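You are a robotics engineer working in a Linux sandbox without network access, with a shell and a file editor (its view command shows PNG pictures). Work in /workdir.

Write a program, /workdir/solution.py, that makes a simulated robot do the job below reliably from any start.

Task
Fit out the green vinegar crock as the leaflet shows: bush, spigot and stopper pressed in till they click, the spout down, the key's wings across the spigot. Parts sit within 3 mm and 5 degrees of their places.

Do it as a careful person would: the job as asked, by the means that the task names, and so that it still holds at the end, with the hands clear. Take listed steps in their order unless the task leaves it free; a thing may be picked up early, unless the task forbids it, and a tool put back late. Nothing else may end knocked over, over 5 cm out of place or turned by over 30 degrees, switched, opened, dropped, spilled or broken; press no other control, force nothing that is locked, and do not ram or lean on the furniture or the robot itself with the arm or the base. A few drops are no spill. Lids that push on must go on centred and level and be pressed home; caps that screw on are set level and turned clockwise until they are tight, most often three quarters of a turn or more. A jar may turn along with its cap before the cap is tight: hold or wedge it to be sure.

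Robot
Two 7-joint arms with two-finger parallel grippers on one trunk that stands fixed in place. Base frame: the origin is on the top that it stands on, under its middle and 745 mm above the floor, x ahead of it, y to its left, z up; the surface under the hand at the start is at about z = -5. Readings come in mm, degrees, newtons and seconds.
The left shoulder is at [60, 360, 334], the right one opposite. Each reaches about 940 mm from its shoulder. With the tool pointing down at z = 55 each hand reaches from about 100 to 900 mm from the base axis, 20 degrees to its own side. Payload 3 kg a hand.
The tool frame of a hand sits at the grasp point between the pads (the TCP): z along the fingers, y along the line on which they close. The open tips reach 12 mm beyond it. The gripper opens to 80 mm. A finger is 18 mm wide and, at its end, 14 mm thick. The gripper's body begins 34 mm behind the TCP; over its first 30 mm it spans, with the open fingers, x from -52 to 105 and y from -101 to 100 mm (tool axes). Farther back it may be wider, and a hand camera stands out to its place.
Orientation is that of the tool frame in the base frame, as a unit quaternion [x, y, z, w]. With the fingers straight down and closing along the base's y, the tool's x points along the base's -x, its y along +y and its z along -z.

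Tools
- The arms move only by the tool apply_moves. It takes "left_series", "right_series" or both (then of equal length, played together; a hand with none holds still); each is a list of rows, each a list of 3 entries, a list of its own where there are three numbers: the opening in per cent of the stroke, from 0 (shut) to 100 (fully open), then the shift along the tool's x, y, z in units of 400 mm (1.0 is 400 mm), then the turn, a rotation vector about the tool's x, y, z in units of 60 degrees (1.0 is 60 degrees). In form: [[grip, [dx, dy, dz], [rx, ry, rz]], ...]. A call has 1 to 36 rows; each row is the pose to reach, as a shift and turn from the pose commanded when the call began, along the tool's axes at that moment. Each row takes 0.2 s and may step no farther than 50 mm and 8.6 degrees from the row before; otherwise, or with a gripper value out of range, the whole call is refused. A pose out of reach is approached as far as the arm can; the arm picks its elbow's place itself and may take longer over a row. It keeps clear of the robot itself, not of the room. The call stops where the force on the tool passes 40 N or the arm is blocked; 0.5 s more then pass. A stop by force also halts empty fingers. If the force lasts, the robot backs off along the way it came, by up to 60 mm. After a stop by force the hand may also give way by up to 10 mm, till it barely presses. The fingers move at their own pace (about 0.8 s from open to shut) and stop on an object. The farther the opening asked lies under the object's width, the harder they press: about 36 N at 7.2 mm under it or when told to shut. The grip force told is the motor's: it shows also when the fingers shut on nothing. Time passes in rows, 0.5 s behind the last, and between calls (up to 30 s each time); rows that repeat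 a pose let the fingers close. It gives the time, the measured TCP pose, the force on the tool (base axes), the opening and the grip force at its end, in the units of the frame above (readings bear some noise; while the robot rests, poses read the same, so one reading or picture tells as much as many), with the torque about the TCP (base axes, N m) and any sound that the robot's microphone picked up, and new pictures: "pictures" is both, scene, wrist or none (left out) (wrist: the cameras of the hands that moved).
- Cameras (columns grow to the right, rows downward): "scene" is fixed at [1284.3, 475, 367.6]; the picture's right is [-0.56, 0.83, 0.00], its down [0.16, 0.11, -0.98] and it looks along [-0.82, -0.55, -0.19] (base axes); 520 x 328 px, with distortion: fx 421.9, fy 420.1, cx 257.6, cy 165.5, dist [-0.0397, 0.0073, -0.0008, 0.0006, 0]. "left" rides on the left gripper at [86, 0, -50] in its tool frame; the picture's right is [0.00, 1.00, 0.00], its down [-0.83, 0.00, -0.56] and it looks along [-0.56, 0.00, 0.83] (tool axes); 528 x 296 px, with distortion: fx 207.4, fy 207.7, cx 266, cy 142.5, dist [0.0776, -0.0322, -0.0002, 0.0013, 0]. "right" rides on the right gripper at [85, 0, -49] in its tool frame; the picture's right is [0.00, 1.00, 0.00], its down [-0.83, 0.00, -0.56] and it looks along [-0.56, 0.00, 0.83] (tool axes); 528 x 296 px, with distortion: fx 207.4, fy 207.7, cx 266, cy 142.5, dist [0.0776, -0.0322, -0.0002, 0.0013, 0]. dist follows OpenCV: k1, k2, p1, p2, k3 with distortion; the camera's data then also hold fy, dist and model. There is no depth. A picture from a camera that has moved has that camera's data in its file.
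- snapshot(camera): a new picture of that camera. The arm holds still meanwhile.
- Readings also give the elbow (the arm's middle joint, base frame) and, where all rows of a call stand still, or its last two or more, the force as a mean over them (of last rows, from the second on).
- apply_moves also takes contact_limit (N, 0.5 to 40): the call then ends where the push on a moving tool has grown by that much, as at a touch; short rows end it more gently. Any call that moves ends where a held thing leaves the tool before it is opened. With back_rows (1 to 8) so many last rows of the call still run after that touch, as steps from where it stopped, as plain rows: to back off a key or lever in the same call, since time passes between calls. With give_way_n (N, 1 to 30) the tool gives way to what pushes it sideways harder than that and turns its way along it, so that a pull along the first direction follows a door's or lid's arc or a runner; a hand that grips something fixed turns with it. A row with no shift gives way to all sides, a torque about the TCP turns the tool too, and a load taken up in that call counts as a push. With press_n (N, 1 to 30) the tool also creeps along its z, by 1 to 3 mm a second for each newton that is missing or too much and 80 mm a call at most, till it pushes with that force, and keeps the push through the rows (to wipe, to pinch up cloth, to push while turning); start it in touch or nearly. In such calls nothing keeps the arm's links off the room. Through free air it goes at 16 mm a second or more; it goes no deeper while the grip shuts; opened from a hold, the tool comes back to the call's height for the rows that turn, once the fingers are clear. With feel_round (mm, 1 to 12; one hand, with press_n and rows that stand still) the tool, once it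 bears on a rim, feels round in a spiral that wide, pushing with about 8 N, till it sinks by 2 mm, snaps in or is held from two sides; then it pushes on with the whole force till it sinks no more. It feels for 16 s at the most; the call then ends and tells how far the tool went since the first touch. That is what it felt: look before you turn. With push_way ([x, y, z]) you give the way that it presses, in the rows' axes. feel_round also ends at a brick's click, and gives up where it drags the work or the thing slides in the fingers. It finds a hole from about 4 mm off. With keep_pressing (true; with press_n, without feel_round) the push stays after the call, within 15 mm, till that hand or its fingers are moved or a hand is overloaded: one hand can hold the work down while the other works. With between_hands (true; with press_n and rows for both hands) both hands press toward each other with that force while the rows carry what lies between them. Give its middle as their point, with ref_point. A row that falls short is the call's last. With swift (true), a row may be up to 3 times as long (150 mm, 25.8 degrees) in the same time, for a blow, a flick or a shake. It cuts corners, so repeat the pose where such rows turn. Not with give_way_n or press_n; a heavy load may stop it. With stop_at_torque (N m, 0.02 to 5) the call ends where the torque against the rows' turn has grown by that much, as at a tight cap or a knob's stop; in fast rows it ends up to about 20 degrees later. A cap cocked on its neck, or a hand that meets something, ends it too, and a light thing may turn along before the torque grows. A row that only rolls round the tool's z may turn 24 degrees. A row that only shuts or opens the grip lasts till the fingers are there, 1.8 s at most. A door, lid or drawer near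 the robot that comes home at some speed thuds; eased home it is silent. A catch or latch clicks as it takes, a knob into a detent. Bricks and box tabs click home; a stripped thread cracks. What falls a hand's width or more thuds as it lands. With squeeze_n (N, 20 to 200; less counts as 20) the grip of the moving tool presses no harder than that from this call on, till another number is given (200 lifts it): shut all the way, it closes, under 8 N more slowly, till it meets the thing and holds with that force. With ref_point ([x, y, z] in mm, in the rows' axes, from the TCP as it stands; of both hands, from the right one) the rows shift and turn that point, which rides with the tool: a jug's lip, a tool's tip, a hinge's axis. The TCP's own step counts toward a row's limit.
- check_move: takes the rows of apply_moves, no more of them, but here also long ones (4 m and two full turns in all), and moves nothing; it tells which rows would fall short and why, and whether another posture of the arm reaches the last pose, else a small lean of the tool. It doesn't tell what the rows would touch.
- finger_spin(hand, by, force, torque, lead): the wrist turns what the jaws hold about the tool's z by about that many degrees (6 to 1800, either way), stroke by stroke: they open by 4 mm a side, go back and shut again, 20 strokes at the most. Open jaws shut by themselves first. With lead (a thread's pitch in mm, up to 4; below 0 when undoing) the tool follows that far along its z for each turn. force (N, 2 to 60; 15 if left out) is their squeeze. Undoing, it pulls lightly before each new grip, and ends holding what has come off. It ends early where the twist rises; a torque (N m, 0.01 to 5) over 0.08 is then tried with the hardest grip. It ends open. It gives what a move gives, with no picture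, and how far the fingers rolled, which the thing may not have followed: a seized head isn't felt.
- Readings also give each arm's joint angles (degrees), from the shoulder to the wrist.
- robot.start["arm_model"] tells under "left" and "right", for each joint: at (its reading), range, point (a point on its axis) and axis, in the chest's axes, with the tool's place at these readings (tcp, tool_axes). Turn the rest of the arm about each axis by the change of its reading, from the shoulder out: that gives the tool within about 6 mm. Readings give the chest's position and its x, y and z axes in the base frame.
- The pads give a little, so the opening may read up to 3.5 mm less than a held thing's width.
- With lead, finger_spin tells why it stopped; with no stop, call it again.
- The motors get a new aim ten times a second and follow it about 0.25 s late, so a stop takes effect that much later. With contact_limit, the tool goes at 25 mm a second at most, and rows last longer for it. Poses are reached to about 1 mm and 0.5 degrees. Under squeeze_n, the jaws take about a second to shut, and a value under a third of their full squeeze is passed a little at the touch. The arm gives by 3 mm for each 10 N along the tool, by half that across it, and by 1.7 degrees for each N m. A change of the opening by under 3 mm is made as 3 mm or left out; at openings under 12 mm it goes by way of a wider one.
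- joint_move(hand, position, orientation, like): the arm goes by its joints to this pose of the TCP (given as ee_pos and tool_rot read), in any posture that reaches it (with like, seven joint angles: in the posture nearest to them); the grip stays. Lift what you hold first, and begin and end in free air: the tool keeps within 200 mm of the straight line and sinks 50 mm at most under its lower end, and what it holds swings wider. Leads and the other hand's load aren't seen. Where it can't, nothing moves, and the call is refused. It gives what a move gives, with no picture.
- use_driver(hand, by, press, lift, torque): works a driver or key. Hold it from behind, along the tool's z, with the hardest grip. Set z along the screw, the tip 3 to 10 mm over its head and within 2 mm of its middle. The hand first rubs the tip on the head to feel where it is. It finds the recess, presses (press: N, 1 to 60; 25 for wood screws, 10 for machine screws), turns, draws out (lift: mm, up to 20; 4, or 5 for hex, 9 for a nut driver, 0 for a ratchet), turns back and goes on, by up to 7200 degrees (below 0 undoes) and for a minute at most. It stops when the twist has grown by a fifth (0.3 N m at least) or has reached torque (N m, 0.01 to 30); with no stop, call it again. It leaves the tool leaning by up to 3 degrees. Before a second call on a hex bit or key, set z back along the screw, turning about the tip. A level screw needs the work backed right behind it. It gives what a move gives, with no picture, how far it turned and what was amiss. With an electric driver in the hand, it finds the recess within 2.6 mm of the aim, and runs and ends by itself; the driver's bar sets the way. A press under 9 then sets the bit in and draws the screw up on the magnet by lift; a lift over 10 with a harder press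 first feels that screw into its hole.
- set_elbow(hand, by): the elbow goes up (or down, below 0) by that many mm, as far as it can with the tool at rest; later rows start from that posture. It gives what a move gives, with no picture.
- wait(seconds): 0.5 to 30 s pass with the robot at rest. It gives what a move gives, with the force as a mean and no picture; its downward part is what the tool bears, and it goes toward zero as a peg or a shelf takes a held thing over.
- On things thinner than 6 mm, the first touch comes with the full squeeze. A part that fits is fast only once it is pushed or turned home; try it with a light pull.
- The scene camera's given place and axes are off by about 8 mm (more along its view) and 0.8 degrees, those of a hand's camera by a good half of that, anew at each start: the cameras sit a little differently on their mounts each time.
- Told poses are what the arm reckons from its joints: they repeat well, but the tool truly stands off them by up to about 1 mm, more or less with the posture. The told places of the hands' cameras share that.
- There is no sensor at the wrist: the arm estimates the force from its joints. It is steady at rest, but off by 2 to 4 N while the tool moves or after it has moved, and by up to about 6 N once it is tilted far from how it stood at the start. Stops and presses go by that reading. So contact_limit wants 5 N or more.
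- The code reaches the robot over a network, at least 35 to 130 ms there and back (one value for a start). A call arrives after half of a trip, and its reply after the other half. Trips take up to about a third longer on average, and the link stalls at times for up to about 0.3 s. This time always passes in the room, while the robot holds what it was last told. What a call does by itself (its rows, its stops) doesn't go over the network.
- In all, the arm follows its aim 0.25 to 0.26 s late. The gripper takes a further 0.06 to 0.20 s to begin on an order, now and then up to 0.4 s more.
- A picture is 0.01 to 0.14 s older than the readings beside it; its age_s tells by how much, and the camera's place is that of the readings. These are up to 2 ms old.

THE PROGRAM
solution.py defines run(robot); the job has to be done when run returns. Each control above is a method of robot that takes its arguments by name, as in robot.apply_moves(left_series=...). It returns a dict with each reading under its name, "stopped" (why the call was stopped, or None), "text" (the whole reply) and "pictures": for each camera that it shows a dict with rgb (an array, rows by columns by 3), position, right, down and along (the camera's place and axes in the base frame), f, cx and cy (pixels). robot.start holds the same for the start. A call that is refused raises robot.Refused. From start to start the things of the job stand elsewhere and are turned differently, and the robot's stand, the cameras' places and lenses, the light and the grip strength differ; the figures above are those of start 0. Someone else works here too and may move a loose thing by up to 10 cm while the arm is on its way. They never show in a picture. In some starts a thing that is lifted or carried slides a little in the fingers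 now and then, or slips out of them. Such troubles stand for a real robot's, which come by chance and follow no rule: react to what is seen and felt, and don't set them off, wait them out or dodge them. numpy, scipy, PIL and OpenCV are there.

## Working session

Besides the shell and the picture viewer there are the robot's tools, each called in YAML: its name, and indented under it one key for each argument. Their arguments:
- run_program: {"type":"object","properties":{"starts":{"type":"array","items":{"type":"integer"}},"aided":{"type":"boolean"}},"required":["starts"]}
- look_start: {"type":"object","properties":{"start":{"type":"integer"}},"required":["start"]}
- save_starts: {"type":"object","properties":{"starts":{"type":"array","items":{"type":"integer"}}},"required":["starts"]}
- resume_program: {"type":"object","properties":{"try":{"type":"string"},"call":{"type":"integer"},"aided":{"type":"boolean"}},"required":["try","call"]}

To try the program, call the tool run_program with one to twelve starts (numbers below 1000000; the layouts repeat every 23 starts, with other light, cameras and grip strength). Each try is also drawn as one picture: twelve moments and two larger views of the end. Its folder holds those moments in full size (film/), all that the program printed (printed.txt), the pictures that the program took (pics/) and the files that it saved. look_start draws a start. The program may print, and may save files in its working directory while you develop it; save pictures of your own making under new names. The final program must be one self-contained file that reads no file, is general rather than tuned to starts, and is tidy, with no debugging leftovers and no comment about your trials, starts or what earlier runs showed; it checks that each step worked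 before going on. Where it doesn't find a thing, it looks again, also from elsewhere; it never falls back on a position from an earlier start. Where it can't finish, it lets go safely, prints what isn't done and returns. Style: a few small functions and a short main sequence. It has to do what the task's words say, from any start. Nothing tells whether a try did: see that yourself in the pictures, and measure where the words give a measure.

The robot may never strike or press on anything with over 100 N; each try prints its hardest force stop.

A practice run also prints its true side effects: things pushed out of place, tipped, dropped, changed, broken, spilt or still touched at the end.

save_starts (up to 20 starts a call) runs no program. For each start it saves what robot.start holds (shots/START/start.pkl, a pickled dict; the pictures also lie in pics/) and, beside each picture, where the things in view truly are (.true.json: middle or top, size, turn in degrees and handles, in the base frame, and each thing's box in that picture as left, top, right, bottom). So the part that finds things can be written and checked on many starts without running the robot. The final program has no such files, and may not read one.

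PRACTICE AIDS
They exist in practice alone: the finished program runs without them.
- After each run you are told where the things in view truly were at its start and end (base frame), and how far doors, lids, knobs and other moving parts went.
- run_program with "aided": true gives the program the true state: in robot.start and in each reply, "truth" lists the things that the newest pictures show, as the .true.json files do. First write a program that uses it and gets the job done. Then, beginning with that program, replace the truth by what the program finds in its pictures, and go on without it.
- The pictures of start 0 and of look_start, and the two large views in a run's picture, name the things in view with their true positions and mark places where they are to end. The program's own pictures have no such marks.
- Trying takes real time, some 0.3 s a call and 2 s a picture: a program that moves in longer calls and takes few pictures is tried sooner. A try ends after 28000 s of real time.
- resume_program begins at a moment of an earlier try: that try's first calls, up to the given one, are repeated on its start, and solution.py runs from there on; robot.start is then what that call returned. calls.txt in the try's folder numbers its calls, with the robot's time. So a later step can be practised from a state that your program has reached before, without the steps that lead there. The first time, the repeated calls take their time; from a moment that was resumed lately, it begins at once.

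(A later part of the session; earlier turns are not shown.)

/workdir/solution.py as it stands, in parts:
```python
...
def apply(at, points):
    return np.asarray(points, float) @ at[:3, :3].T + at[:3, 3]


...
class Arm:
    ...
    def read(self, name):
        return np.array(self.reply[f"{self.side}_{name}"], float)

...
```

```bash
cd /workdir && cat src/e_arm.py
```

```text
# ---------------------------------------------------------------- moving

TRUNK = np.array([(-10, 0, z, 50 if z < 100 else 35) for z in range(0, 900, 30)], float)


class Trouble(Exception):
    """A step did not go as it should."""


def hand_spheres(tool, opening):
    fingers = [(0, side * (opening / 2 + y), z, r) for side in (1, -1) for y, z, r in ((7, 1, 9), (14, -20, 13))]
    spheres = np.r_[HAND, fingers]
    return np.c_[apply(tool, spheres[:, :3]), spheres[:, 3]]


def apart(spheres, others):
    return (norm(spheres[:, None, :3] - others[:, :3], axis=2) - spheres[:, 3:] - others[:, 3]).min()


class Room:
    """The free space round the things as they are now known, and before the leaflet that leans behind the board."""

    def __init__(self, *ignored):
        clouds = [apply(t.at, t.cloud) for t in (BOARD, CROCK, *PARTS) if t.at is not None and t not in ignored]
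        if BOARD.at is not None:
            clouds.append(apply(BOARD.at, [(-180 - 0.56 * z, y, z) for y in range(-600, 601, 20)
                                           for z in range(10, 271, 20)]))
        self.tree = cKDTree(np.concatenate([TRUNK[:, :3], *clouds]))

    def clearance(self, spheres):
        nearest = np.minimum(self.tree.query(spheres[:, :3])[0], spheres[:, 2] - BOARD.at[2, 3])
        return min((nearest - spheres[:, 3]).min(), apart(spheres, TRUNK))

    def has_place(self, thing, at):
        """Whether the thing could be there: on a rest above the board, or with nothing else at its middle."""
        cloud = apply(at, thing.cloud[::5])
        return thing not in PARTS or cloud[:, 2].min() > BOARD.at[2, 3] + 3 or self.tree.query(cloud.mean(0))[0] > 14


class Arm:
    def __init__(self, robot, side):
        self.robot, self.side, self.reply = robot, side, robot.start
        self.mount, self.grip, self.heard, self.missed = None, self.read("gripper_width"), "", []
        self.other = self.load = self.hold = None       # the other arm, the held part and its pose in the tool's frame
        model = robot.start["arm_model"][side]
        chest = frame(np.transpose(robot.start["chest axes"]), robot.start["chest position"])
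        self.zero, self.limits = np.array(model["at"]), np.transpose(model["range"]) + [[6], [-6]]
        self.pivots, self.axes = apply(chest, model["point"]), unit(np.array(model["axis"]) @ chest[:3, :3].T)
        self.tip = chest @ frame(np.transpose(model["tool_axes"]), model["tcp"])
        self.shoulder = self.pivots[0]
        self.home = pose(self.shoulder[0] + 380, self.shoulder[1] * 1.6, 430, 180, 0, 180)
        self.parked = np.r_[hand_spheres(self.home, 80), self.links(self.solve(self.home))]

    def read(self, name):
        return np.array(self.reply[f"{self.side}_{name}"], float)

    @property
    def tool(self):
        return frame(Rotation.from_quat(self.read("tool_rot")).as_matrix(), self.read("ee_pos"))

    def forward(self, joints):
        """The tool's pose and the joints' pivots and axes at these joint angles."""
        link, pivots, axes = np.eye(4), [], []
        turns = Rotation.from_rotvec(self.axes * (joints - self.zero)[:, None], degrees=True).as_matrix()
        for pivot, axis, turn in zip(self.pivots, self.axes, turns):
            pivots.append(apply(link, pivot))
            axes.append(link[:3, :3] @ axis)
            link = link @ frame(turn, pivot - turn @ pivot)
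        return link @ self.tip, np.array(pivots), np.array(axes)

    def solve(self, goal, joints=None):
        """Joint angles with the elbow up that reach the goal, near the given ones if any; else None."""
        if joints is None:
            joints = self.zero.copy()
            swing = heading(goal[:3, 3] - self.shoulder) - heading(self.tip[:3, 3] - self.shoulder)
            joints[0] += swing * self.axes[0, 2]
            joints[6] += (heading(goal[:3, 1]) - heading(self.tip[:3, 1]) - swing) * self.axes[6, 2]
            joints[6] -= 360 * round((joints[6] - self.limits[:, 6].mean()) / 360)
        for _ in range(40):
            tool, pivots, axes = self.forward(joints)
            error = np.r_[goal[:3, 3] - tool[:3, 3], 4 * tool[:3, :3] @ turn_between(tool, goal)]
            if norm(error) < 0.5:
                return joints if joints[3] > 36 else None
            rates = np.r_[np.radians(np.cross(axes, tool[:3, 3] - pivots)).T, 4 * axes.T] * [1, 1, 0.3, 1, 1, 1, 1]
            step = rates.T @ np.linalg.solve(rates @ rates.T + 0.05 * np.eye(6), error) * [1, 1, 0.3, 1, 1, 1, 1]
            joints = np.clip(joints + step / max(1, abs(step).max() / 15), *self.limits)
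        return None

    def links(self, joints):
        """Spheres (x, y, z, radius) that cover the arm, from its foot to its wrist."""
        _, pivots, axes = self.forward(joints)
        centres = np.r_[np.linspace(pivots[1] - [0, 0, 300], pivots[1], 4), np.linspace(pivots[1], pivots[3], 4)[1:3],
                        [pivots[k] + side * axes[k] for k in (1, 3, 5) for side in (60, -60)],
                        np.linspace(pivots[3], pivots[4], 6)[1:]]
        return np.c_[centres, [80, 70] + [62] * (len(centres) - 2)]

    def spheres(self):
        return np.r_[hand_spheres(self.tool, 80), self.links(self.read("joint angles"))]

    def strain(self, joints):
        """How awkward a posture is: joints near their ends, the elbow swung out or nearly straight."""
        room = np.minimum(joints - self.limits[0], self.limits[1] - joints)
        return np.clip(20 - room, 0, None).sum() + abs(joints[2]) / 3 + max(0, 75 - joints[3])

    def move(self, *goals, grip=None, step=45, rest=0, **options):
        """Go through the poses in straight lines; tells why it stopped early, if it did."""
        self.grip = self.grip if grip is None else grip
        path = []
        for a, b in zip((self.tool, *goals), goals):
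            count = int(max(gap(a, b) / step, norm(turn_between(a, b)) / 7.5)) + 1
            path += [blend(a, b, (i + 1) / count) for i in range(count)]
        path += [path[-1] if path else self.tool] * rest
        for first in range(0, len(path), 36):
            start = self.tool if first == 0 else path[first - 1]
            rows = [[float(np.clip(self.grip / 0.8, 0, 100)), ((inv(start) @ goal)[:3, 3] / 400).round(6).tolist(),
                     (turn_between(start, goal) / 60).round(6).tolist()] for goal in path[first:first + 36]]
            self.reply = self.robot.apply_moves(**{f"{self.side}_series": rows}, **options)
            self.heard += "".join(line for line in self.reply["text"].splitlines() if line.startswith("heard"))
            if self.reply["stopped"] or "out of reach" in self.reply["text"]:
                return self.reply["stopped"] or f"the {self.side} hand fell short"
        return None

    def reach(self, *goals, within=1.5, **options):
        """Move through free air and make sure that the hand got there."""
        stopped = self.move(*goals, **options)
        for _ in range(3):
            if not stopped and within < gap(self.tool, goals[-1]) < 25:
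                stopped = self.move(goals[-1], rest=1)
        if self.reply["stopped"] or gap(self.tool, goals[-1]) > 4:
            self.missed.append(goals[-1])
            raise Trouble(stopped or f"the {self.side} hand fell short")

    def shot(self):
        return self.robot.snapshot(camera=self.side)["pictures"][self.side], self.tool, self.read("gripper_width")

    def look(self):
        return View(*self.shot(), self.mount, self.load, self.hold)

    def calibrate(self):
        """Find the camera's mount from pictures of the fingers at several openings."""
        shots = []
        for grip in (16, 48, 80):
            self.move(grip=grip, rest=3)
            shots.append(self.shot())
        self.mount = find_mount(shots)


def tightness(clearance):
    return 400 / (clearance + 6) if clearance > 0 else np.inf


def crowding(room, hand):
    return tightness(room.clearance(hand[:len(HAND)])) + tightness(2 * room.clearance(hand[len(HAND):]) + 4)


def easiest(arms, goals, room, opening=80, avoid=None):
    """Yields (cost, arm, index) for the tool poses that an arm can take, the easiest first."""
    rough = [crowding(room, hand_spheres(goal, opening)) + angle(goal[:3, 2], [0, 0, -1]) / 2
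             if goal[2, 2] < -0.2 else np.inf for goal in goals]
    queue = sorted((cost, False, i, k) for i, cost in enumerate(rough) for k in range(len(arms)))
    while queue and queue[0][0] < np.inf:
        cost, solved, i, k = heapq.heappop(queue)
        if solved:
            yield cost, arms[k], i
        elif (joints := arms[k].solve(goals[i])) is not None:
            forearm = arms[k].links(joints)[8:]
            others = np.r_[arms[k].links(joints)[:3], arms[k].other.parked if avoid is None else avoid]
            cost += arms[k].strain(joints) + tightness(room.clearance(forearm))
            cost += tightness((apart(np.r_[forearm, hand_spheres(goals[i], opening)], others) - 20) / 4)
            cost += abs(goals[i][1, 3] - arms[k].shoulder[1]) / 30
            cost += sum(60 for at in arms[k].missed if gap(at, goals[i]) < 120 and norm(turn_between(at, goals[i])) < 18)
            heapq.heappush(queue, (cost, True, i, k))


def raised(arm, at, joints, height):
    """A pose over this one at that height, set upright and drawn in as far as the arm needs, with its joints."""
    out = (at[:3, 3] - arm.shoulder)[:2]
    height = max(height, at[2, 3])
    easy = pose(*arm.shoulder[:2] + unit(out) * np.clip(norm(out), 350, 680), height, 180, 0, heading(at[:3, 1]) + 90)
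    for share in np.linspace(0, 1, 6):
        high = blend(frame(at[:3, :3], [*at[:2, 3], height]), easy, share)
        if (solved := arm.solve(high, joints)) is not None:
            return high, solved
    raise Trouble(f"the {arm.side} arm finds no way up")


def travel(arm, goal, **options):
    """Go up as far as needed to pass everything, then across, then down to the goal."""
    room, last, ways = Room(arm.load), arm.solve(goal), []
    load = np.empty((0, 3)) if arm.load is None else apply(arm.hold, arm.load.cloud[::20])
    for height in (130, 180, 230, 280, 330, 380, 430):
        up, first = raised(arm, arm.tool, arm.read("joint angles"), height)
        down, second = raised(arm, goal, last, height)
        postures = np.linspace(first, second, int(abs(second - first).max() / 7) + 2)
        tools = [arm.forward(joints)[0] for joints in postures]
        swept = np.concatenate([np.r_[hand_spheres(tool, 80), arm.links(joints)[8:], np.insert(apply(tool, load), 3, 0, 1)]
                                for tool, joints in zip(tools, postures)])
        ways.append((min(room.clearance(swept), apart(swept, arm.other.spheres())), [up, *tools[1:-1], down, goal]))
        if ways[-1][0] > 30:
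            break
    clearance, way = max(ways, key=lambda w: w[0])
    note("travel", arm.side, len(ways), clearance)
    if clearance < 0:
        raise Trouble(f"the {arm.side} arm finds no free way")
    arm.reach(*way, **options)


def park(arm):
    """Put the arm out of the other one's way, elbow up."""
    home = arm.home
    if gap(arm.tool, home) > 20:
        travel(arm, home)
    joints = arm.solve(home)
    if abs(joints - arm.read("joint angles")).max() > 15:
        arm.reply = arm.robot.joint_move(hand=arm.side, position=home[:3, 3].tolist(), like=joints.tolist(),
                                         orientation=Rotation.from_matrix(home[:3, :3]).as_quat().tolist())


def look_at(arms, point, distance, yaws=ROUND, slants=(0, 10)):
    """Take a picture of the point, from a camera so many degrees off the vertical over it."""
    goals = [pose(*point, pitch=slant, yaw=yaw) @ pose(z=distance, pitch=-34) @ DOWN @ pose(-86, 0, 50)
             for yaw in yaws for slant in slants]
    for _, arm, i in easiest(arms, goals, Room()):
        park(arm.other)
        travel(arm, goals[i], rest=1)
        return arm.look()
    raise Trouble("no camera can get there")
```

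```bash
cd /workdir && cat src/f_task.py src/y_truth.py src/z_dbg.py lg tools/sub.py
```

```text
# ---------------------------------------------------------------- the job

def survey(arms):
    """Find the board, the crock and the loose parts, first from high up and then from closer by."""
    loose, views = [part for part in PARTS if not part.fitted and part not in [arm.load for arm in arms]], []
    for arm in arms:
        arm.reach(pose(420, arm.shoulder[1] * 0.55, 460, yaw=180) @ pose(pitch=-28) @ DOWN, rest=1)
        if arm.mount is None:
            arm.calibrate()
        views.append(arm.look())
    if BOARD.at is None:
        BOARD.at = find_board(views)
    place_crock(find_crock(views))
    views = [look_at(arms, apply(BOARD.at, [0, 280, 0]), 360)]
    front = heading(CROCK.at[:3, 0]) + np.array([-30, 0, 30])
    view = look_at(arms, apply(CROCK.at, [30, 0, 180]), 200, yaws=front, slants=(30, 40))
    at, agree = refine(CROCK, track(CROCK, [view]), [view], [5, 5, 5, 0, 0, 5])
    place_crock(at)
    BOARD.at[2, 3] = at[2, 3]
    check(CROCK, "close", agree)
    views += [view, look_at(arms, apply(BOARD.at, [0, -280, 0]), 360)]
    for part in loose:
        part.at = None
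    for part in sorted(loose, key=lambda part: -np.ptp(part.cloud, axis=0).prod()):
        part.at = find_part(part, views)
        check(part, "survey")


def place_crock(at):
    """Note where the crock stands, and with it the parts that are fitted."""
    for part in PARTS:
        if part.fitted:
            part.at = at @ inv(CROCK.at) @ part.at
    CROCK.at = at


def seats(part):
    return [part.host.at @ part.seat @ pose(yaw=turn) for turn in part.turns]


def plan_seating(part, arm, grasp, room):
    """The cost, the turn of the part in its seat and, if it is pushed in sideways, the other hand's pose on the rim."""
    goals, best = [seat @ grasp for seat in seats(part)], (np.inf, None, None)
    rims = [pose(yaw=side) @ pose(54.5, 0, 202, yaw=flip) @ pose(pitch=lean) @ DOWN
            for side in ROUND for flip in (90, 270) for lean in (-30, -15, 0, 15, 30)]
    for cost, _, turn in itertools.islice(easiest([arm], goals, room, part.width + 14), 3):
        if part not in (BUSH, SPIGOT):
            return cost, turn, None
        poses = [pose(z=z) @ goals[turn] @ pose(y=y) for y, z in ((0, 0), (-30, 35), (30, 35))]
        busy = np.concatenate([np.r_[hand_spheres(at, 80), arm.links(joints)]
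                               for at in poses if (joints := arm.solve(at)) is not None])
        for more, _, i in itertools.islice(easiest([arm.other], [CROCK.at @ rim for rim in rims], room, 40, busy), 1):
            best = min(best, (cost + more, turn, rims[i]), key=lambda b: b[0])
    return best


def plan_grasp(part, arms, room, to_seat=True):
    """The cost, the arm and the tool's pose on the part that suit both where it lies and where it goes."""
    choices = list(itertools.product(part.turns, range(-100, 61, 5)))
    grasps = [pose(yaw=turn) @ pose(*part.handle, pitch=lean) @ DOWN @ pose(z=-2.5) for turn, lean in choices]
    seating, best = {}, (np.inf, None, None)
    for cost, arm, i in easiest(arms, [part.at @ grasp for grasp in grasps], room, part.width + 24):
        if cost > best[0] - min((c for c in seating.values() if c < np.inf), default=0) + 40 * to_seat:
            break
        kind = arm, choices[i][1]
        if kind not in seating:
            seating[kind] = plan_seating(part, arm, grasps[i], room)[0] if to_seat else 0
        best = min(best, (cost + seating[kind], arm, grasps[i]), key=lambda b: b[0])
    return best


def pick(part, arms, to_seat=True):
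    """Take the part, following it if it is moved meanwhile; gives the arm that holds it."""
    for _ in range(4):
        cost, arm, grasp = plan_grasp(part, arms, Room(part), to_seat)
        if arm is None:
            raise Trouble(f"no hand can take the {part.name} as it lies")
        note("plan", part.name, cost, arm.side, angle(grasp[:3, 2], [0, 0, -1]))
        park(arm.other)
        planned = part.at @ grasp
        travel(arm, pose(z=75) @ planned, grip=80, rest=1)
        views = [arm.look()]
        part.at = track(part, views)
        check(part, "hover")
        if gap(planned, part.at @ grasp) < 15 and norm(turn_between(planned, part.at @ grasp)) < 20:
            arm.reach(pose(z=40) @ part.at @ grasp, grip=part.width + 24, step=15, rest=2)
            views.append(arm.look())
            if gap(part.at, track(part, views[1:])) < 3:
                part.at, _ = refine(part, part.at, views, [3, 3, 0, 0, 0, 3])
                check(part, "near")
                break
    else:
        raise Trouble(f"the {part.name} does not stay put")
    take(arm, part.at @ grasp, part.width)
    hold = inv(arm.tool) @ part.at
    arm.load, arm.hold, part.at = part, pose(y=-apply(hold, part.handle)[1]) @ hold, None
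    held(arm, [arm.look()], "closed")
    arm.reach(pose(z=50) @ arm.tool, step=12)
    return arm


def take(arm, goal, width):
    """Come down on the goal and shut the fingers on something that wide."""
    if arm.move(pose(z=25) @ goal, goal, step=3, contact_limit=8):
        arm.missed.append(goal)
        raise Trouble(f"the {arm.side} hand met something on its way down")
    arm.move(grip=0, rest=5, squeeze_n=60)
    if abs(arm.read("gripper_width") - width) > 4:
        raise Trouble(f"the {arm.side} hand did not get a proper grip")


def held(arm, views, label):
    part = arm.load
    for view in views:
        view = View(view.lens, view.tool, view.opening, arm.mount)
        at, agree = refine(part, view.tool @ arm.hold, [view], [2, 0.3, 2, 0.3, 3, 1], view.tool)
        seen = inv(view.tool) @ at
        note("held", label, seen[:3, 3] - arm.hold[:3, 3], arm.hold[:3, :3] @ turn_between(arm.hold, seen), agree)
    check(part, "in hand", at=arm.tool @ arm.hold)


def put_down(arm):
    """Stand the held part on the board, where there is the most room."""
    part, room = arm.load, Room(BOARD)
    spots = apply(BOARD.at, [(x, side * y, 0) for x in range(-120, 121, 30) for y in range(160, 401, 30)
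                             for side in (1, -1) if x < 0 or y > 390])
    spots = sorted(spots, key=lambda spot: room.tree.query(spot + (0, 0, 30))[0])[-25:]
    places = [pose(*spot, yaw=yaw) @ pose(z=-part.cloud[:, 2].min()) for spot in spots for yaw in ROUND]
    for _, _, i in easiest([arm], [place @ inv(arm.hold) for place in places], Room()):
        goal = places[i] @ inv(arm.hold)
        travel(arm, pose(z=15) @ goal)
        arm.move(pose(z=-3) @ goal, step=1.5, contact_limit=5)
        let_go(arm)
        part.at = places[i]
        return
    raise Trouble(f"there is no room to put the {part.name} down")


def press(arm, way, force, zero, travel=8, until=lambda: False):
    """Inch along the way, forward or back, until the push is that force. `zero` is the force's reading in free air."""
    start = arm.tool
    for _ in range(25):
        missing = force + (arm.read("wrist_force") - zero) @ way
        if abs(missing) < 2.5 or until() or gap(start, arm.tool) > travel:
            break
        if stopped := arm.move(pose(*way * np.clip(missing / 6, -3, 1.3)) @ arm.tool, rest=2):
            raise Trouble(stopped)
    note("press", force, missing, _)
    return abs(missing) < 2.5


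def steady_crock(arm, rim):
    """Pinch the crock's rim."""
    goal = CROCK.at @ rim
    travel(arm, pose(z=45) @ goal, grip=40, rest=1)
    at = track(CROCK, [arm.look()])
    check(CROCK, "rim", at=at)
    if gap(at, CROCK.at) > 8:
        raise Trouble("the crock has been moved")
    take(arm, goal, 11)


def aim(arm, turn):
    """Look at the seat and at the held part from two sides; gives the seat's pose."""
    part, host, room, views = arm.load, arm.load.host, Room(), []
    near = arm.tool
    for side in (1, -1):
        poses = [near @ pose(y=side * y) for y in (30, 15)]
        arm.move(next((at for at in poses if room.clearance(hand_spheres(at, part.width)) > 10), near), step=25, rest=1)
        views.append(arm.look())
    arm.reach(near, step=25)
    held(arm, views, "aim")
    fits = [refine(host, pose(x, y) @ host.at, views, [4, 4, 0, 0, 0, 2 * (host is SPIGOT)], focus=part.mouth)
            for x, y in itertools.product((0, -4, 4), repeat=2)]
    at, agree = max(fits, key=lambda fit: fit[1])
    check(host, "aim", agree, at[:3, 3] - host.at[:3, 3], at=at)
    if agree < 0.25:
        raise Trouble(f"the {host.name} is no longer where it was")
    place_crock(at @ inv(host.at) @ CROCK.at)
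    return seats(part)[turn]


def push_in(arm, seat):
    """Bring the held part into its seat, feeling for the hole if it lands on the rim, and press it home."""
    part, goal, out = arm.load, seat @ inv(arm.hold), seat[:3, 2]

    def short():
        return (arm.tool[:3, 3] - goal[:3, 3]) @ out

    def home():
        note("short", (arm.tool[:3, 3] - goal[:3, 3]) @ CROCK.at[:3, :3], arm.read("wrist_force") @ CROCK.at[:3, :3])

    def snapped():
        return "snap" in arm.heard or "click" in arm.heard

    arm.reach(pose(*out * (part.depth + 5)) @ goal, step=12, within=0.8)
    check(part, "before", at=arm.tool @ arm.hold, look=arm)
    arm.heard, zero = "", arm.read("wrist_force")
    arm.move(pose(*-out * 4) @ goal, step=2.5, contact_limit=7)
    home()
    if short() > part.depth - 4:
        arm.move(rest=8, press_n=8, feel_round=4, push_way=(-out @ goal[:3, :3]).tolist())
    for _ in range(3):
        if short() > 4:
            arm.move(pose(*-out * (short() + 4)) @ arm.tool, step=2.5, contact_limit=8)
            home()
    if short() < part.depth - 4:
        if part in (BUSH, SPIGOT):
            rest = arm.other.read("wrist_force")
            press(arm.other, DOWN[:3, 2], 22, rest)
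        press(arm, -out, 33 if part.snaps else 7 if part is KEY else 14, zero, short() + 5, snapped)
        home()
        press(arm, -out, 2, zero, 3)
        if part in (BUSH, SPIGOT):
            press(arm.other, DOWN[:3, 2], 0, rest, 3)
    if short() > 3.5 or (part.snaps and not snapped()):
        raise Trouble(f"the {part.name} did not go home")
    place_crock(pose(*(arm.tool - goal)[:2, 3]) @ CROCK.at)


def let_go(arm, out=(0, 0, 0)):
    arm.load = None
    arm.move(grip=arm.read("gripper_width") + 16, rest=4)
    away = pose(*np.multiply(out, 12)) @ arm.tool
    arm.move(away, pose(z=55) @ away, step=12)
    arm.move(grip=80, rest=2)


def insert(arm):
    part = arm.load
    _, turn, rim = plan_seating(part, arm, inv(arm.hold), Room())
    if turn is None:
        raise Trouble(f"the hands have no room to fit the {part.name}")
    travel(arm, pose(z=35) @ seats(part)[turn] @ pose(z=part.depth + 10) @ inv(arm.hold))
    if rim is not None:
        steady_crock(arm.other, rim)
    push_in(arm, aim(arm, turn))
    part.at, part.fitted = seats(part)[0], True
    let_go(arm, part.at[:3, 2])
    view = arm.look()
    check(CROCK, "after")
    check(part, "nominal")
    at, agree = refine(part, part.at, [view], [0.3, 0.3, 3, 0.2, 0.2, 5], part.at)
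    note("seated", (inv(part.at) @ at)[:3, 3], turn_between(part.at, at), agree)
    if rim is not None:
        park(arm)
        let_go(arm.other)


def make_room(part, arms):
    """If the part cannot be taken for its seat, set aside the loose part that is in the way."""
    if plan_grasp(part, arms, Room(part))[1] is None:
        loose = [other for other in PARTS if other.at is not None and not other.fitted and other is not part]
        for other in sorted(loose, key=lambda other: gap(other.at, part.at)):
            if plan_grasp(part, arms, Room(part, other))[1] is not None:
                return put_down(pick(other, arms, to_seat=False))


def run(robot):
    arms = left, right = Arm(robot, "left"), Arm(robot, "right")
    left.other, right.other = right, left
    survey(arms)
    for part in PARTS:
        note("=====", part.name)
        make_room(part, arms)
        insert(pick(part, arms))
    for arm in arms:
        park(arm)


def true_pose(name,t,z0=None):
    c=t['centre']
    if name=='crock': return pose(*c[:2],t['foot_top_z'][0],yaw=t['yaw']-90)@pose(-8.5)
    if name=='board': return pose(*c[:2],t['foot_top_z'][0]+12,yaw=t['yaw']-90)
    if name=='bush': return pose(*c,yaw=t['yaw']-90)@pose(1,pitch=90)
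    if name=='spigot': return pose(*c,yaw=t['yaw']-90)@pose(-20.5,0,3.4,pitch=90)
    return pose(*c[:2],t['foot_top_z'][0],yaw=t['yaw']-90 if name=='key' else 0)
def check(thing,label,*more,at=None,look=None):
    if look is not None and _spy.truth: look.look()
    at=thing.at if at is None else at
    if at is None: return note('CHECK',label,thing.name,'none')
    if thing.name not in _spy.fresh: return note('CHECK',label,thing.name,'at',at[:3,3],*more)
    t=_spy.truth[thing.name]; mid={'crock':[7.5,0,105],'bush':[0,0,-1],'spigot':[3.4,0,20.5],'key':[0,0,22],'grate':[0,0,26],'lid':[0,0,20],'cup':[0,0,32],'stopper':[0,0,18.5]}[thing.name]
    e=apply(at,mid)-t['centre']; yaw=heading(at[:3,2] if thing.name in('bush','spigot') else at[:3,0])
    note('CHECK',label,thing.name,'err',e.round(1),*(['yaw',round((yaw-t['yaw']+180)%180-90,1)] if thing.name in('crock','bush','spigot','key') else []),'tilt',t['tilt'],*more)

# ---- development harness (never part of the final program)
import pickle as _pk, traceback as _tb, re as _re
class _Spy:
    def __init__(s, r): s.r=r; s.start=r.start; s.Refused=r.Refused; s.n=0; s.log=open('log.txt','w'); s.truth={}; s.see(r.start); s.last=r.start
    def see(s, rep):
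        if rep.get('truth') or not hasattr(s,'fresh'): s.fresh=[t['name'].split()[-1] for t in rep.get('truth') or []]
        for t in rep.get('truth') or []: s.truth[t['name'].split()[-1]]=t
    def __getattr__(s, name):
        f=getattr(s.r,name)
        def call(**k):
            rep=f(**k); s.n+=1; s.see(rep)
            side='left' if 'left_series' in k or 'left' in (k.get('hand'),k.get('camera')) else 'right'
            o={a:(np.round(b,2).tolist() if isinstance(b,list) else b) for a,b in k.items() if 'series' not in a}
            line=f'{s.n} {name} {side} {o}'
            if side+'_ee_pos' in rep:
                s.last=rep
                line+=f" t={rep['t']} p={rep[side+'_ee_pos']} F={rep[side+'_wrist_force']} w={rep[side+'_gripper_width']}/{rep[side+'_gripper_force']} q={np.round(rep[side+'_joint angles']).astype(int).tolist()}"
            extra=[l for l in rep['text'].split('\n') if not _re.match(r't:|left_|right_|chest|taken|\w+ joints allow',l)]
            s.log.write(line+' '+' | '.join(extra)+'\n'); s.log.flush()
            if name=='snapshot':
                _pk.dump(dict(pic=rep['pictures'][k['camera']],truth=rep.get('truth'),side=side,last={a:b for a,b in s.last.items() if a not in('pictures','truth')}),open(f'{side[0]}_{s.n:03d}.pkl','wb'))
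            return rep
        return call
def note(*a):
    _spy.log.write('# '+' '.join(str(np.round(x,2)) if isinstance(x,(np.ndarray,float,np.floating)) else str(x) for x in a)+'\n'); _spy.log.flush()
_run=run
def run(robot):
    global _spy
    _spy=_Spy(robot)
    np.set_printoptions(suppress=True,linewidth=200)
    try: _run(_spy)
    except Exception: print(_tb.format_exc()[-900:])
#!/bin/bash
# short view of a run's log: ./lg RUN_startN [regex] [width]
grep -hE "${2:-^#|heard|stopped|out of reach|feel_round}" /workdir/runs/$1/log.txt | sed -E 's/apply_moves //; s/, .push_way.: \[[^]]*\]//; s/; the commanded pose.*//; s/the force on the tool changed by as much as was asked/TOUCH/; s/ +/ /g; s/CHECK //; s/stops so far: [0-9]+, the hardest at [0-9]+ N( \| )?//; s/the force on the tool passed its limit at/LIMIT/; s/\(the readings.*//; s/ \((left|right) hand\)//'"; s/'//g" | cut -c1-${3:-260}
def sub(f,a,b,n=1):
    f='/workdir/src/'+f+'.py' if '/' not in f else f
    s=open(f).read(); assert a in s,(f,a); open(f,'w').write(s.replace(a,b,n))
def swap(f,start,end,new):
    f='/workdir/src/'+f+'.py' if '/' not in f else f
    s=open(f).read(); a=s.index(start); b=s.index(end,a+1) if end else len(s); open(f,'w').write(s[:a]+new+s[b:])
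```

```bash
cd /workdir && ls runs | tail -5 && ./lg 017_start0 '^#|heard|LIMIT|reach|feel|stopped' 220 | grep -vE 'travel|find |survey|hover|track|held aim|rim |in hand|after' | tail -32
```

```text
015_start3
016_start0
016_start3
017_start0
017_start3
# plan spigot 207.9 right 65.0
# near spigot err [ 1.2 -0.3 1.4] yaw -0.2 tilt 90
# held closed [2.16 0. 0.46] [ 0. 1.65 -0.13] 0.58
# aim bush err [ 2.2 -0.8 0.8] yaw 0.3 tilt 90 0.76 [ 2.57 0.32 -0. ]
# before spigot err [ 1.1 -0.3 1.2] yaw 0.3 tilt 89
100 right {contact_limit: 7} t=210.5 p=[569.3, -119.3, 89.7] F=[0.1, 1.0, -1.0] w=24.8/35.5 q=[-15, 43, 40, 105, -14, 64, -140] stopped in row 15: TOUCH
# short [ 0.4 -0.36 0. ] [-0.05 1. -1. ]
# press 22 0.7 8
115 right {} t=227.9 p=[567.5, -119.9, 91.2] F=[19.0, -1.4, -4.4] w=24.7/36.0 q=[-15, 42, 40, 106, -14, 63, -140] heard: snap
# press 33 12.42 7
# short [-1.29 -1.22 1.5 ] [18.99 1.47 -4.4 ]
# press 2 -0.77 4
# press 0 -1.0 4
# nominal spigot err [ 1. -0.1 1.4] yaw 0.3 tilt 90
# seated [ 0.19 0.17 -0.08] [-0.03 -0.03 -0.13] 0.78
# ===== key
# plan key 83.75 left 5.0
# near key err [ 2. -0.6 0.8] yaw -0.2 tilt 0
# held closed [-1.01 0.16 1.48] [-0.01 0.63 0.12] 0.79
# aim spigot err [ 0.3 -0.1 1.4] yaw 0.5 tilt 90 0.75 [-0.76 0.01 -0. ]
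# before key err [ 1.4 -0.7 1.2] yaw -0.4 tilt 1
151 left {contact_limit: 7} t=286.8 p=[566.3, -119.6, 131.8] F=[1.2, 0.8, -5.6] w=38.0/35.8 q=[19, 46, 30, 86, -21, 58, -134] stopped in row 8: TOUCH
# short [ 0.36 -0.17 15.9 ] [ 1.07 0.97 -5.6 ]
152 left {contact_limit: 8} t=288.2 p=[566.5, -120.0, 130.7] F=[0.2, -0.2, -0.8] w=38.0/35.5 q=[19, 46, 30, 86, -22, 58, -134] stopped in row 4: TOUCH
# short [ 0.61 -0.53 14.8 ] [ 0.23 -0.17 -0.8 ]
153 left {contact_limit: 8} t=289.4 p=[566.3, -119.9, 129.9] F=[0.3, 1.2, -0.9] w=38.0/36.3 q=[19, 46, 30, 86, -22, 58, -134] stopped in row 3: TOUCH
# short [ 0.4 -0.46 14. ] [ 0.12 1.23 -0.9 ]
154 left {contact_limit: 8} t=290.7 p=[566.3, -119.9, 129.4] F=[1.0, 1.4, -0.7] w=38.0/36.3 q=[19, 46, 30, 86, -22, 58, -134] stopped in row 4: TOUCH
# short [ 0.4 -0.46 13.5 ] [ 0.78 1.53 -0.7 ]
# press 7 2.5 2
# short [ 0.42 -0.56 13.1 ] [0.04 1.73 2.3 ]
# press 2 -1.2 1
```

```bash
cd /workdir && ./lg 017_start3 '^#|heard|LIMIT|reach|feel|stopped' 220 | grep -vE 'travel|find |survey|hover|track|held aim|rim |in hand|after' | tail -30; ls runs/017_start0 | head -80 | tr '\n' ' '
```

```text
# plan key 87.78 left 5.0
# near key err [0.1 0.7 1.1] yaw 1.3 tilt 0
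# held closed [-0.67 0.22 0.48] [0.04 0.99 0.05] 0.73
# aim spigot err [-0.4 0.6 0.7] yaw -0.1 tilt 90 0.7 [-0.59 -1.85 0. ]
# before key err [1. 0.3 0.5] yaw -0.2 tilt 0
150 left {contact_limit: 7} t=285.9 p=[602.3, -72.4, 120.4] F=[0.8, -0.8, -1.3] w=38.0/40.5 q=[11, 49, 35, 86, -28, 59, -136] stopped in row 12: TOUCH
# short [ 0.33 -0.39 5.4 ] [ 0.92 -0.66 -1.3 ]
# short [ 0.28 -0.71 1.5 ] [ 0.34 -0.86 7.4 ]
# press 7 1.2 0
# short [ 0.28 -0.71 1.5 ] [ 0.34 -0.86 7.4 ]
# press 2 -1.8 2
# nominal key err [ 0.1 -0.4 -0.9] yaw -0.1 tilt 0
# seated [0.02 0.2 2.67] [-0.03 -0.01 0.04] 0.74
# ===== grate
# plan grate 185.35 right 20.0
# near grate err [-0. -0.5 1.1] tilt 0
# held closed [ 0.38 0.14 -0.14] [0.02 1.54 0. ] 0.59
# aim crock err [-1.9 -0.5 1.1] yaw -0.1 tilt 90 0.75 [-1.16 -0.37 -0. ]
# before grate err [0.8 0.2 0.9] tilt 0
175 right {contact_limit: 7} t=331.9 p=[461.5, -50.1, 208.6] F=[0.0, 1.0, 0.0] w=15.1/41.1 q=[-3, 16, 41, 119, -5, 68, 21] stopped in row 26: TOUCH
# short [ 0.65 -0.13 5.9 ] [-0.16 0.99 0. ]
176 right {contact_limit: 8} t=333.0 p=[461.6, -50.1, 208.6] F=[-0.6, 0.8, 0.7] w=15.1/40.4 q=[-3, 16, 41, 119, -5, 68, 21] stopped in row 3: TOUCH
# short [ 0.75 -0.11 5.9 ] [-0.72 0.69 0.7 ]
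177 right {contact_limit: 8} t=334.2 p=[461.5, -50.0, 208.6] F=[0.0, 0.8, -0.2] w=15.1/40.5 q=[-3, 16, 41, 119, -5, 68, 21] stopped in row 3: TOUCH
# short [ 0.64 -0.03 5.9 ] [-0.13 0.79 -0.2 ]
178 right {contact_limit: 8} t=335.3 p=[461.6, -50.0, 208.5] F=[0.2, 1.4, 0.0] w=15.1/41.1 q=[-3, 16, 41, 119, -5, 68, 21] stopped in row 3: TOUCH
# short [ 0.73 -0.01 5.8 ] [-0.02 1.41 0. ]
# press 14 1.1 5
# short [0.8 0.2 5.8] [-1.79 -0.19 12.9 ]
# press 2 -1.8 5
calls.txt film film.png l_003.pkl l_005.pkl l_007.pkl l_008.pkl l_020.pkl l_040.pkl l_090.pkl l_134.pkl l_136.pkl l_139.pkl l_144.pkl l_146.pkl l_150.pkl log.txt pics printed.txt r_011.pkl r_013.pkl r_015.pkl r_016.pkl r_025.pkl r_028.pkl r_030.pkl r_032.pkl r_035.pkl r_044.pkl r_046.pkl r_049.pkl r_073.pkl r_081.pkl r_083.pkl r_086.pkl r_094.pkl r_096.pkl r_099.pkl r_127.pkl solution.py 
```

View /workdir/start0/pics/000_scene.png

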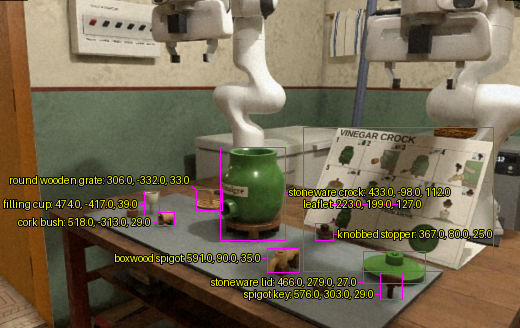

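```bash
cd /workdir && sed -n 148,152p runs/017_start0/calls.txt | cut -c1-150; cat > /tmp/probe.py <<'EOF'
import numpy as np
from scipy.spatial.transform import Rotation as R
def run(robot):
    st=dict(rep=robot.apply_moves(left_series=[[0,[0,0,0],[0,0,0]]]*2))
    def go(d,g=0,n=3,**k):
        rot=R.from_quat(st['rep']['left_tool_rot'])
        l=(rot.inv().apply(d)/400).tolist()
        st['rep']=r=robot.apply_moves(left_series=[[g,l,[0,0,0]]]*n,**k)
        print(d,r['left_ee_pos'],r['left_wrist_force'],r['left_wrist_torque'],r['stopped'] or '',[x for x in r['text'].split('\n') if x.startswith('heard')])
    def tr():
        r=robot.snapshot(camera='left')
        for t in r['truth']:
            if t['name'].split()[-1] in('key','spigot','crock'): print('   ',t['name'],t['centre'],t['tilt'],t['yaw'],t['foot_top_z'])
    tr()
    go([0,0,-4])
    for i in range(8): go([0,0,-1.5])
    tr()
    go([0,0,0],g=70,n=6)
    tr()
EOF
cp /tmp/probe.py solution.py
```

```text
148 283.6 s apply_moves
149 284.6 s apply_moves
150 284.6 s snapshot
151 286.8 s apply_moves
152 288.2 s apply_moves
```

resume_program:
  try: "017_start0"
  call: 150
  aided: true

```text
start 0: the program ran to its end; ended at 299 s after 14 calls; force stops 0; side effects: none; picture: runs/018_start0/film.png
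truly, at the start (base frame, mm): spigot key middle [576.0, 303.0, 29.0], turned 93.0 degrees; round wooden grate middle [306.0, -332.0, 33.0], turned 91.0 degrees; stoneware lid middle [466.0, 279.0, 27.0], turned -28.0 degrees; filling cup middle [474.0, -417.0, 39.0], turned -120.0 degrees; cork bush middle [518.0, -313.0, 29.0], turned 81.0 degrees; boxwood spigot middle [591.0, 90.0, 35.0], turned 81.0 degrees; knobbed stopper middle [367.0, 80.0, 25.0], turned 140.0 degrees; stoneware crock middle [433.0, -98.0, 112.0], turned 81.0 degrees; leaflet middle [223.0, 199.0, 127.0], turned 78.0 degrees
truly, at the end (base frame, mm): spigot key middle [565.0, -119.0, 116.0], turned 82.0 degrees; round wooden grate middle [306.0, -332.0, 33.0], turned 91.0 degrees; stoneware lid middle [466.0, 278.0, 27.0], turned -28.0 degrees; filling cup middle [474.0, -417.0, 39.0], turned -120.0 degrees; cork bush middle [520.0, -112.0, 87.0], turned 81.0 degrees; boxwood spigot middle [557.0, -118.0, 83.0], turned 81.0 degrees; knobbed stopper middle [367.0, 79.0, 25.0], turned 140.0 degrees; stoneware crock middle [433.0, -98.0, 112.0], turned 81.0 degrees; crock parts board middle [493.0, -108.0, 17.0], turned 81.0 degrees; brown carton back bottom flap middle [528.0, -37.0, -215.0], turned to 0.0 degrees (shut 90.0, open 0.0); brown carton front bottom flap middle [505.0, -185.0, -224.0], turned to 0.0 degrees (shut 90.0, open 0.0); brown carton left bottom flap middle [496.0, -219.0, -217.0], turned to 0.0 degrees (shut 90.0, open 0.0)
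truly, parts that move: brown carton left bottom flap turns from 90 (shut) to 0 (open) degrees: 0 at the start, 0 to 0 on the way, 0 at the end; brown carton front bottom flap turns from 90 (shut) to 0 (open) degrees: 0 at the start, 0 to 0 on the way, 0 at the end; brown carton back bottom flap turns from 90 (shut) to 0 (open) degrees: 0 at the start, 0 to 0 on the way, 0 at the end
    spigot key [564.0, -119.0, 128.0] 1 82.0 [106.0, 150.0]
    boxwood spigot [557.0, -118.0, 83.0] 90 81.0 [66.0, 101.0]
    stoneware crock [433.0, -98.0, 112.0] 90 81.0 [7.0, 217.0]
[0, 0, -4] [565.9, -119.5, 140.5] [0.7, 0.3, -1.8] [-0.13, 0.12, 0.12]  []
[0, 0, -1.5] [565.8, -119.6, 139.1] [1.3, -0.3, -0.9] [-0.05, 0.15, 0.16]  []
[0, 0, -1.5] [565.7, -119.5, 137.8] [-0.6, 0.9, -1.5] [-0.24, -0.03, 0.16]  []
[0, 0, -1.5] [566.2, -119.8, 136.3] [-0.3, 0.9, -3.3] [-0.21, 0.05, 0.18]  []
[0, 0, -1.5] [566.3, -119.9, 135.9] [-0.5, 0.5, 0.2] [-0.12, 0.07, 0.14]  []
[0, 0, -1.5] [566.2, -119.9, 135.2] [-1.8, 1.2, 2.7] [-0.13, 0.03, 0.18]  []
[0, 0, -1.5] [566.1, -119.6, 133.2] [-0.2, 3.1, 0.5] [-0.3, 0.09, 0.16]  []
[0, 0, -1.5] [566.2, -119.7, 132.8] [-1.5, 3.5, 3.6] [-0.3, 0.14, 0.21]  []
[0, 0, -1.5] [566.4, -120.0, 132.0] [-0.2, 4.8, 4.8] [-0.28, 0.15, 0.21]  []
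    spigot key [565.0, -119.0, 116.0] 1 82.0 [93.0, 138.0]
    boxwood spigot [557.0, -118.0, 83.0] 91 81.0 [65.0, 101.0]
    stoneware crock [433.0, -98.0, 112.0] 90 81.0 [7.0, 217.0]
[0, 0, 0] [566.4, -119.8, 132.5] [-0.1, 1.4, -2.1] [-0.23, 0.03, 0.14]  []
    spigot key [565.0, -119.0, 116.0] 1 82.0 [94.0, 139.0]
    boxwood spigot [557.0, -118.0, 83.0] 90 81.0 [66.0, 101.0]
    stoneware crock [433.0, -98.0, 112.0] 90 81.0 [7.0, 217.0]
```

resume_program:
  try: "017_start3"
  call: 149
  aided: true

```text
start 3: the program ran to its end; ended at 298 s after 14 calls; force stops 0; side effects: none; picture: runs/019_start3/film.png
truly, at the start (base frame, mm): spigot key middle [631.0, 295.0, 27.0], turned 114.0 degrees; round wooden grate middle [326.0, -362.0, 31.0], turned 0.0 degrees; stoneware lid middle [493.0, 315.0, 25.0], turned -11.0 degrees; filling cup middle [417.0, -389.0, 37.0], turned -79.0 degrees; cork bush middle [561.0, -264.0, 27.0], turned 83.0 degrees; boxwood spigot middle [622.0, 141.0, 34.0], turned 83.0 degrees; knobbed stopper middle [420.0, 180.0, 24.0], turned -144.0 degrees; stoneware crock middle [470.0, -51.0, 110.0], turned 83.0 degrees; leaflet middle [229.0, 221.0, 126.0], turned 77.0 degrees
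truly, at the end (base frame, mm): spigot key middle [600.0, -72.0, 112.0], turned 81.0 degrees; round wooden grate middle [326.0, -362.0, 31.0], turned 0.0 degrees; stoneware lid middle [493.0, 315.0, 25.0], turned -11.0 degrees; filling cup middle [417.0, -389.0, 37.0], turned -79.0 degrees; cork bush middle [556.0, -65.0, 85.0], turned 81.0 degrees; boxwood spigot middle [593.0, -71.0, 82.0], turned 81.0 degrees; knobbed stopper middle [420.0, 180.0, 24.0], turned -144.0 degrees; stoneware crock middle [469.0, -51.0, 110.0], turned 81.0 degrees; crock parts board middle [530.0, -59.0, 16.0], turned 83.0 degrees; brown carton back bottom flap middle [563.0, 13.0, -216.0], turned to 0.0 degrees (shut 90.0, open 0.0); brown carton front bottom flap middle [544.0, -136.0, -225.0], turned to 0.0 degrees (shut 90.0, open 0.0); brown carton left bottom flap middle [535.0, -170.0, -219.0], turned to 0.0 degrees (shut 90.0, open 0.0); brown carton right bottom flap middle [563.0, 48.0, -222.0], turned to -0.0 degrees (shut 90.0, open 0.0)
truly, parts that move: brown carton left bottom flap turns from 90 (shut) to 0 (open) degrees: 0 at the start, 0 to 0 on the way, 0 at the end; brown carton front bottom flap turns from 90 (shut) to 0 (open) degrees: 0 at the start, 0 to 0 on the way, 0 at the end; brown carton back bottom flap turns from 90 (shut) to 0 (open) degrees: 0 at the start, 0 to 0 on the way, 0 at the end; brown carton right bottom flap turns from 90 (shut) to 0 (open) degrees: -0 at the start, -0 to -0 on the way, -0 at the end
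    spigot key [600.0, -72.0, 126.0] 0 81.0 [104.0, 148.0]
    boxwood spigot [593.0, -71.0, 82.0] 90 81.0 [64.0, 99.0]
    stoneware crock [469.0, -51.0, 110.0] 90 81.0 [5.0, 215.0]
[0, 0, -4] [602.5, -72.0, 138.1] [0.1, -0.4, 1.8] [0.08, 0.07, -0.11]  []
[0, 0, -1.5] [602.3, -72.0, 137.1] [0.3, -0.7, 1.8] [0.1, 0.15, -0.15]  []
[0, 0, -1.5] [602.6, -72.2, 135.6] [0.4, -0.7, 1.5] [0.08, 0.09, -0.2]  []
[0, 0, -1.5] [602.2, -71.8, 134.7] [0.8, -1.1, 3.7] [0.06, 0.22, -0.05]  []
[0, 0, -1.5] [602.4, -71.6, 133.4] [0.6, 0.2, 3.8] [-0.06, 0.23, -0.02]  []
[0, 0, -1.5] [602.4, -71.6, 132.4] [0.6, 0.3, 4.6] [-0.05, 0.04, 0.0]  []
[0, 0, -1.5] [602.5, -71.8, 131.4] [0.5, 0.2, 6.5] [-0.07, 0.09, -0.05]  []
[0, 0, -1.5] [602.1, -71.7, 130.4] [1.3, -1.0, 5.8] [0.03, -0.07, -0.06]  []
[0, 0, -1.5] [602.6, -71.9, 128.8] [0.6, -0.6, 6.8] [0.08, 0.07, -0.07]  []
    spigot key [601.0, -72.0, 112.0] 0 81.0 [90.0, 134.0]
    boxwood spigot [593.0, -71.0, 81.0] 91 81.0 [64.0, 99.0]
    stoneware crock [469.0, -51.0, 110.0] 90 81.0 [5.0, 215.0]
[0, 0, 0] [602.5, -71.9, 129.1] [0.9, -0.7, 1.6] [0.02, 0.05, -0.03]  []
    spigot key [600.0, -72.0, 112.0] 0 81.0 [90.0, 134.0]
    boxwood spigot [593.0, -71.0, 82.0] 90 81.0 [64.0, 99.0]
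    stoneware crock [469.0, -51.0, 110.0] 90 81.0 [5.0, 215.0]
```

```bash
cd /workdir && python3 - <<'EOF'
s=open('/tmp/probe.py').read()
a=s.index("    tr()\n    go([0,0,-4])")
s=s[:a]+'''    go([0,0,-4])
    go([0,0,-6]); go([0,0,-4])
    for j in range(5):
        for i in range(3): go([0,0,-1.6])
        tr()
    go([0,0,3]); go([0,0,0],g=70,n=6)
    tr()
'''
s=s.replace("print(d,r['left_ee_pos'],r['left_wrist_force'],r['left_wrist_torque'],","print(r['left_ee_pos'],r['left_wrist_force'],")
s=s.replace("print('   ',t['name'],t['centre'],t['tilt'],t['yaw'],t['foot_top_z'])","print('   ',t['name'].split()[-1],t['tilt'],t['foot_top_z'],end='')").replace("    def tr():\n","    def tr():\n        tr1(); print()\n    def tr1():\n")
open('solution.py','w').write(s)
EOF
```

```text
(no output)
```

resume_program:
  try: "017_start0"
  call: 150
  aided: true

```text
start 0: the program ran to its end; ended at 311 s after 27 calls; force stops 0; side effects: none; picture: runs/020_start0/film.png
truly, at the start (base frame, mm): spigot key middle [576.0, 303.0, 29.0], turned 93.0 degrees; round wooden grate middle [306.0, -332.0, 33.0], turned 91.0 degrees; stoneware lid middle [466.0, 279.0, 27.0], turned -28.0 degrees; filling cup middle [474.0, -417.0, 39.0], turned -120.0 degrees; cork bush middle [518.0, -313.0, 29.0], turned 81.0 degrees; boxwood spigot middle [591.0, 90.0, 35.0], turned 81.0 degrees; knobbed stopper middle [367.0, 80.0, 25.0], turned 140.0 degrees; stoneware crock middle [433.0, -98.0, 112.0], turned 81.0 degrees; leaflet middle [223.0, 199.0, 127.0], turned 78.0 degrees
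truly, at the end (base frame, mm): spigot key middle [565.0, -119.0, 100.0], turned 82.0 degrees; round wooden grate middle [306.0, -332.0, 33.0], turned 91.0 degrees; stoneware lid middle [466.0, 278.0, 27.0], turned -28.0 degrees; filling cup middle [474.0, -417.0, 39.0], turned -120.0 degrees; cork bush middle [520.0, -112.0, 87.0], turned 81.0 degrees; boxwood spigot middle [557.0, -118.0, 83.0], turned 81.0 degrees; knobbed stopper middle [367.0, 79.0, 25.0], turned 140.0 degrees; crock parts board middle [493.0, -108.0, 17.0], turned 81.0 degrees; stoneware crock middle [433.0, -98.0, 112.0], turned 81.0 degrees; brown carton back bottom flap middle [528.0, -37.0, -215.0], turned to 0.0 degrees (shut 90.0, open 0.0); brown carton front bottom flap middle [505.0, -185.0, -224.0], turned to 0.0 degrees (shut 90.0, open 0.0); brown carton left bottom flap middle [496.0, -219.0, -217.0], turned to 0.0 degrees (shut 90.0, open 0.0)
truly, parts that move: brown carton back bottom flap turns from 90 (shut) to 0 (open) degrees: 0 at the start, 0 to 0 on the way, 0 at the end; brown carton front bottom flap turns from 90 (shut) to 0 (open) degrees: 0 at the start, 0 to 0 on the way, 0 at the end; brown carton left bottom flap turns from 90 (shut) to 0 (open) degrees: 0 at the start, 0 to 0 on the way, 0 at the end
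[565.7, -119.5, 140.5] [1.6, -0.8, -2.1]  []
[566.0, -119.3, 135.4] [0.4, -0.7, 0.5]  []
[566.3, -119.7, 132.8] [-1.4, 2.5, 1.6]  []
[566.5, -119.8, 132.2] [-2.1, 2.4, 3.7]  []
[566.3, -119.3, 130.6] [-1.0, 1.2, 4.4]  []
[566.4, -119.5, 129.7] [-0.4, 1.4, 5.3]  []
    key 1 [91.0, 135.0]    spigot 91 [65.0, 101.0]    crock 90 [7.0, 217.0]
[566.3, -119.6, 128.9] [-0.8, 2.0, 6.3]  []
[566.2, -120.0, 127.0] [0.0, 2.9, 8.3]  []
[566.4, -119.6, 125.3] [0.4, 3.0, 7.1]  []
    key 1 [87.0, 131.0]    spigot 91 [64.0, 101.0]    crock 90 [7.0, 217.0]
[566.3, -119.8, 123.4] [0.6, 3.2, 9.0]  []
[566.2, -119.8, 121.5] [1.4, 2.7, 6.5]  []
[566.1, -119.5, 120.6] [2.5, 1.4, 5.0]  []
    key 1 [82.0, 126.0]    spigot 91 [65.0, 101.0]    crock 90 [7.0, 217.0]
[566.1, -119.9, 118.3] [1.8, 2.0, 5.9]  []
[566.1, -119.6, 117.6] [2.0, 1.5, 5.9]  []
[566.0, -119.7, 115.9] [-0.3, 3.8, 8.8]  []
    key 1 [77.0, 122.0]    spigot 91 [64.0, 101.0]    crock 90 [7.0, 217.0]
[566.0, -119.6, 115.8] [0.0, 2.1, 10.5]  []
[566.8, -119.8, 115.4] [0.3, 2.2, 11.9]  []
[567.4, -119.9, 114.2] [0.9, 0.4, 11.3]  []
    key 1 [76.0, 120.0]    spigot 92 [62.0, 100.0]    crock 91 [6.0, 219.0]
[566.8, -119.9, 115.5] [0.9, 1.7, 8.9]  []
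[566.3, -119.6, 116.8] [-1.0, 0.2, -1.8]  []
    key 1 [78.0, 123.0]    spigot 90 [66.0, 101.0]    crock 90 [7.0, 217.0]
```

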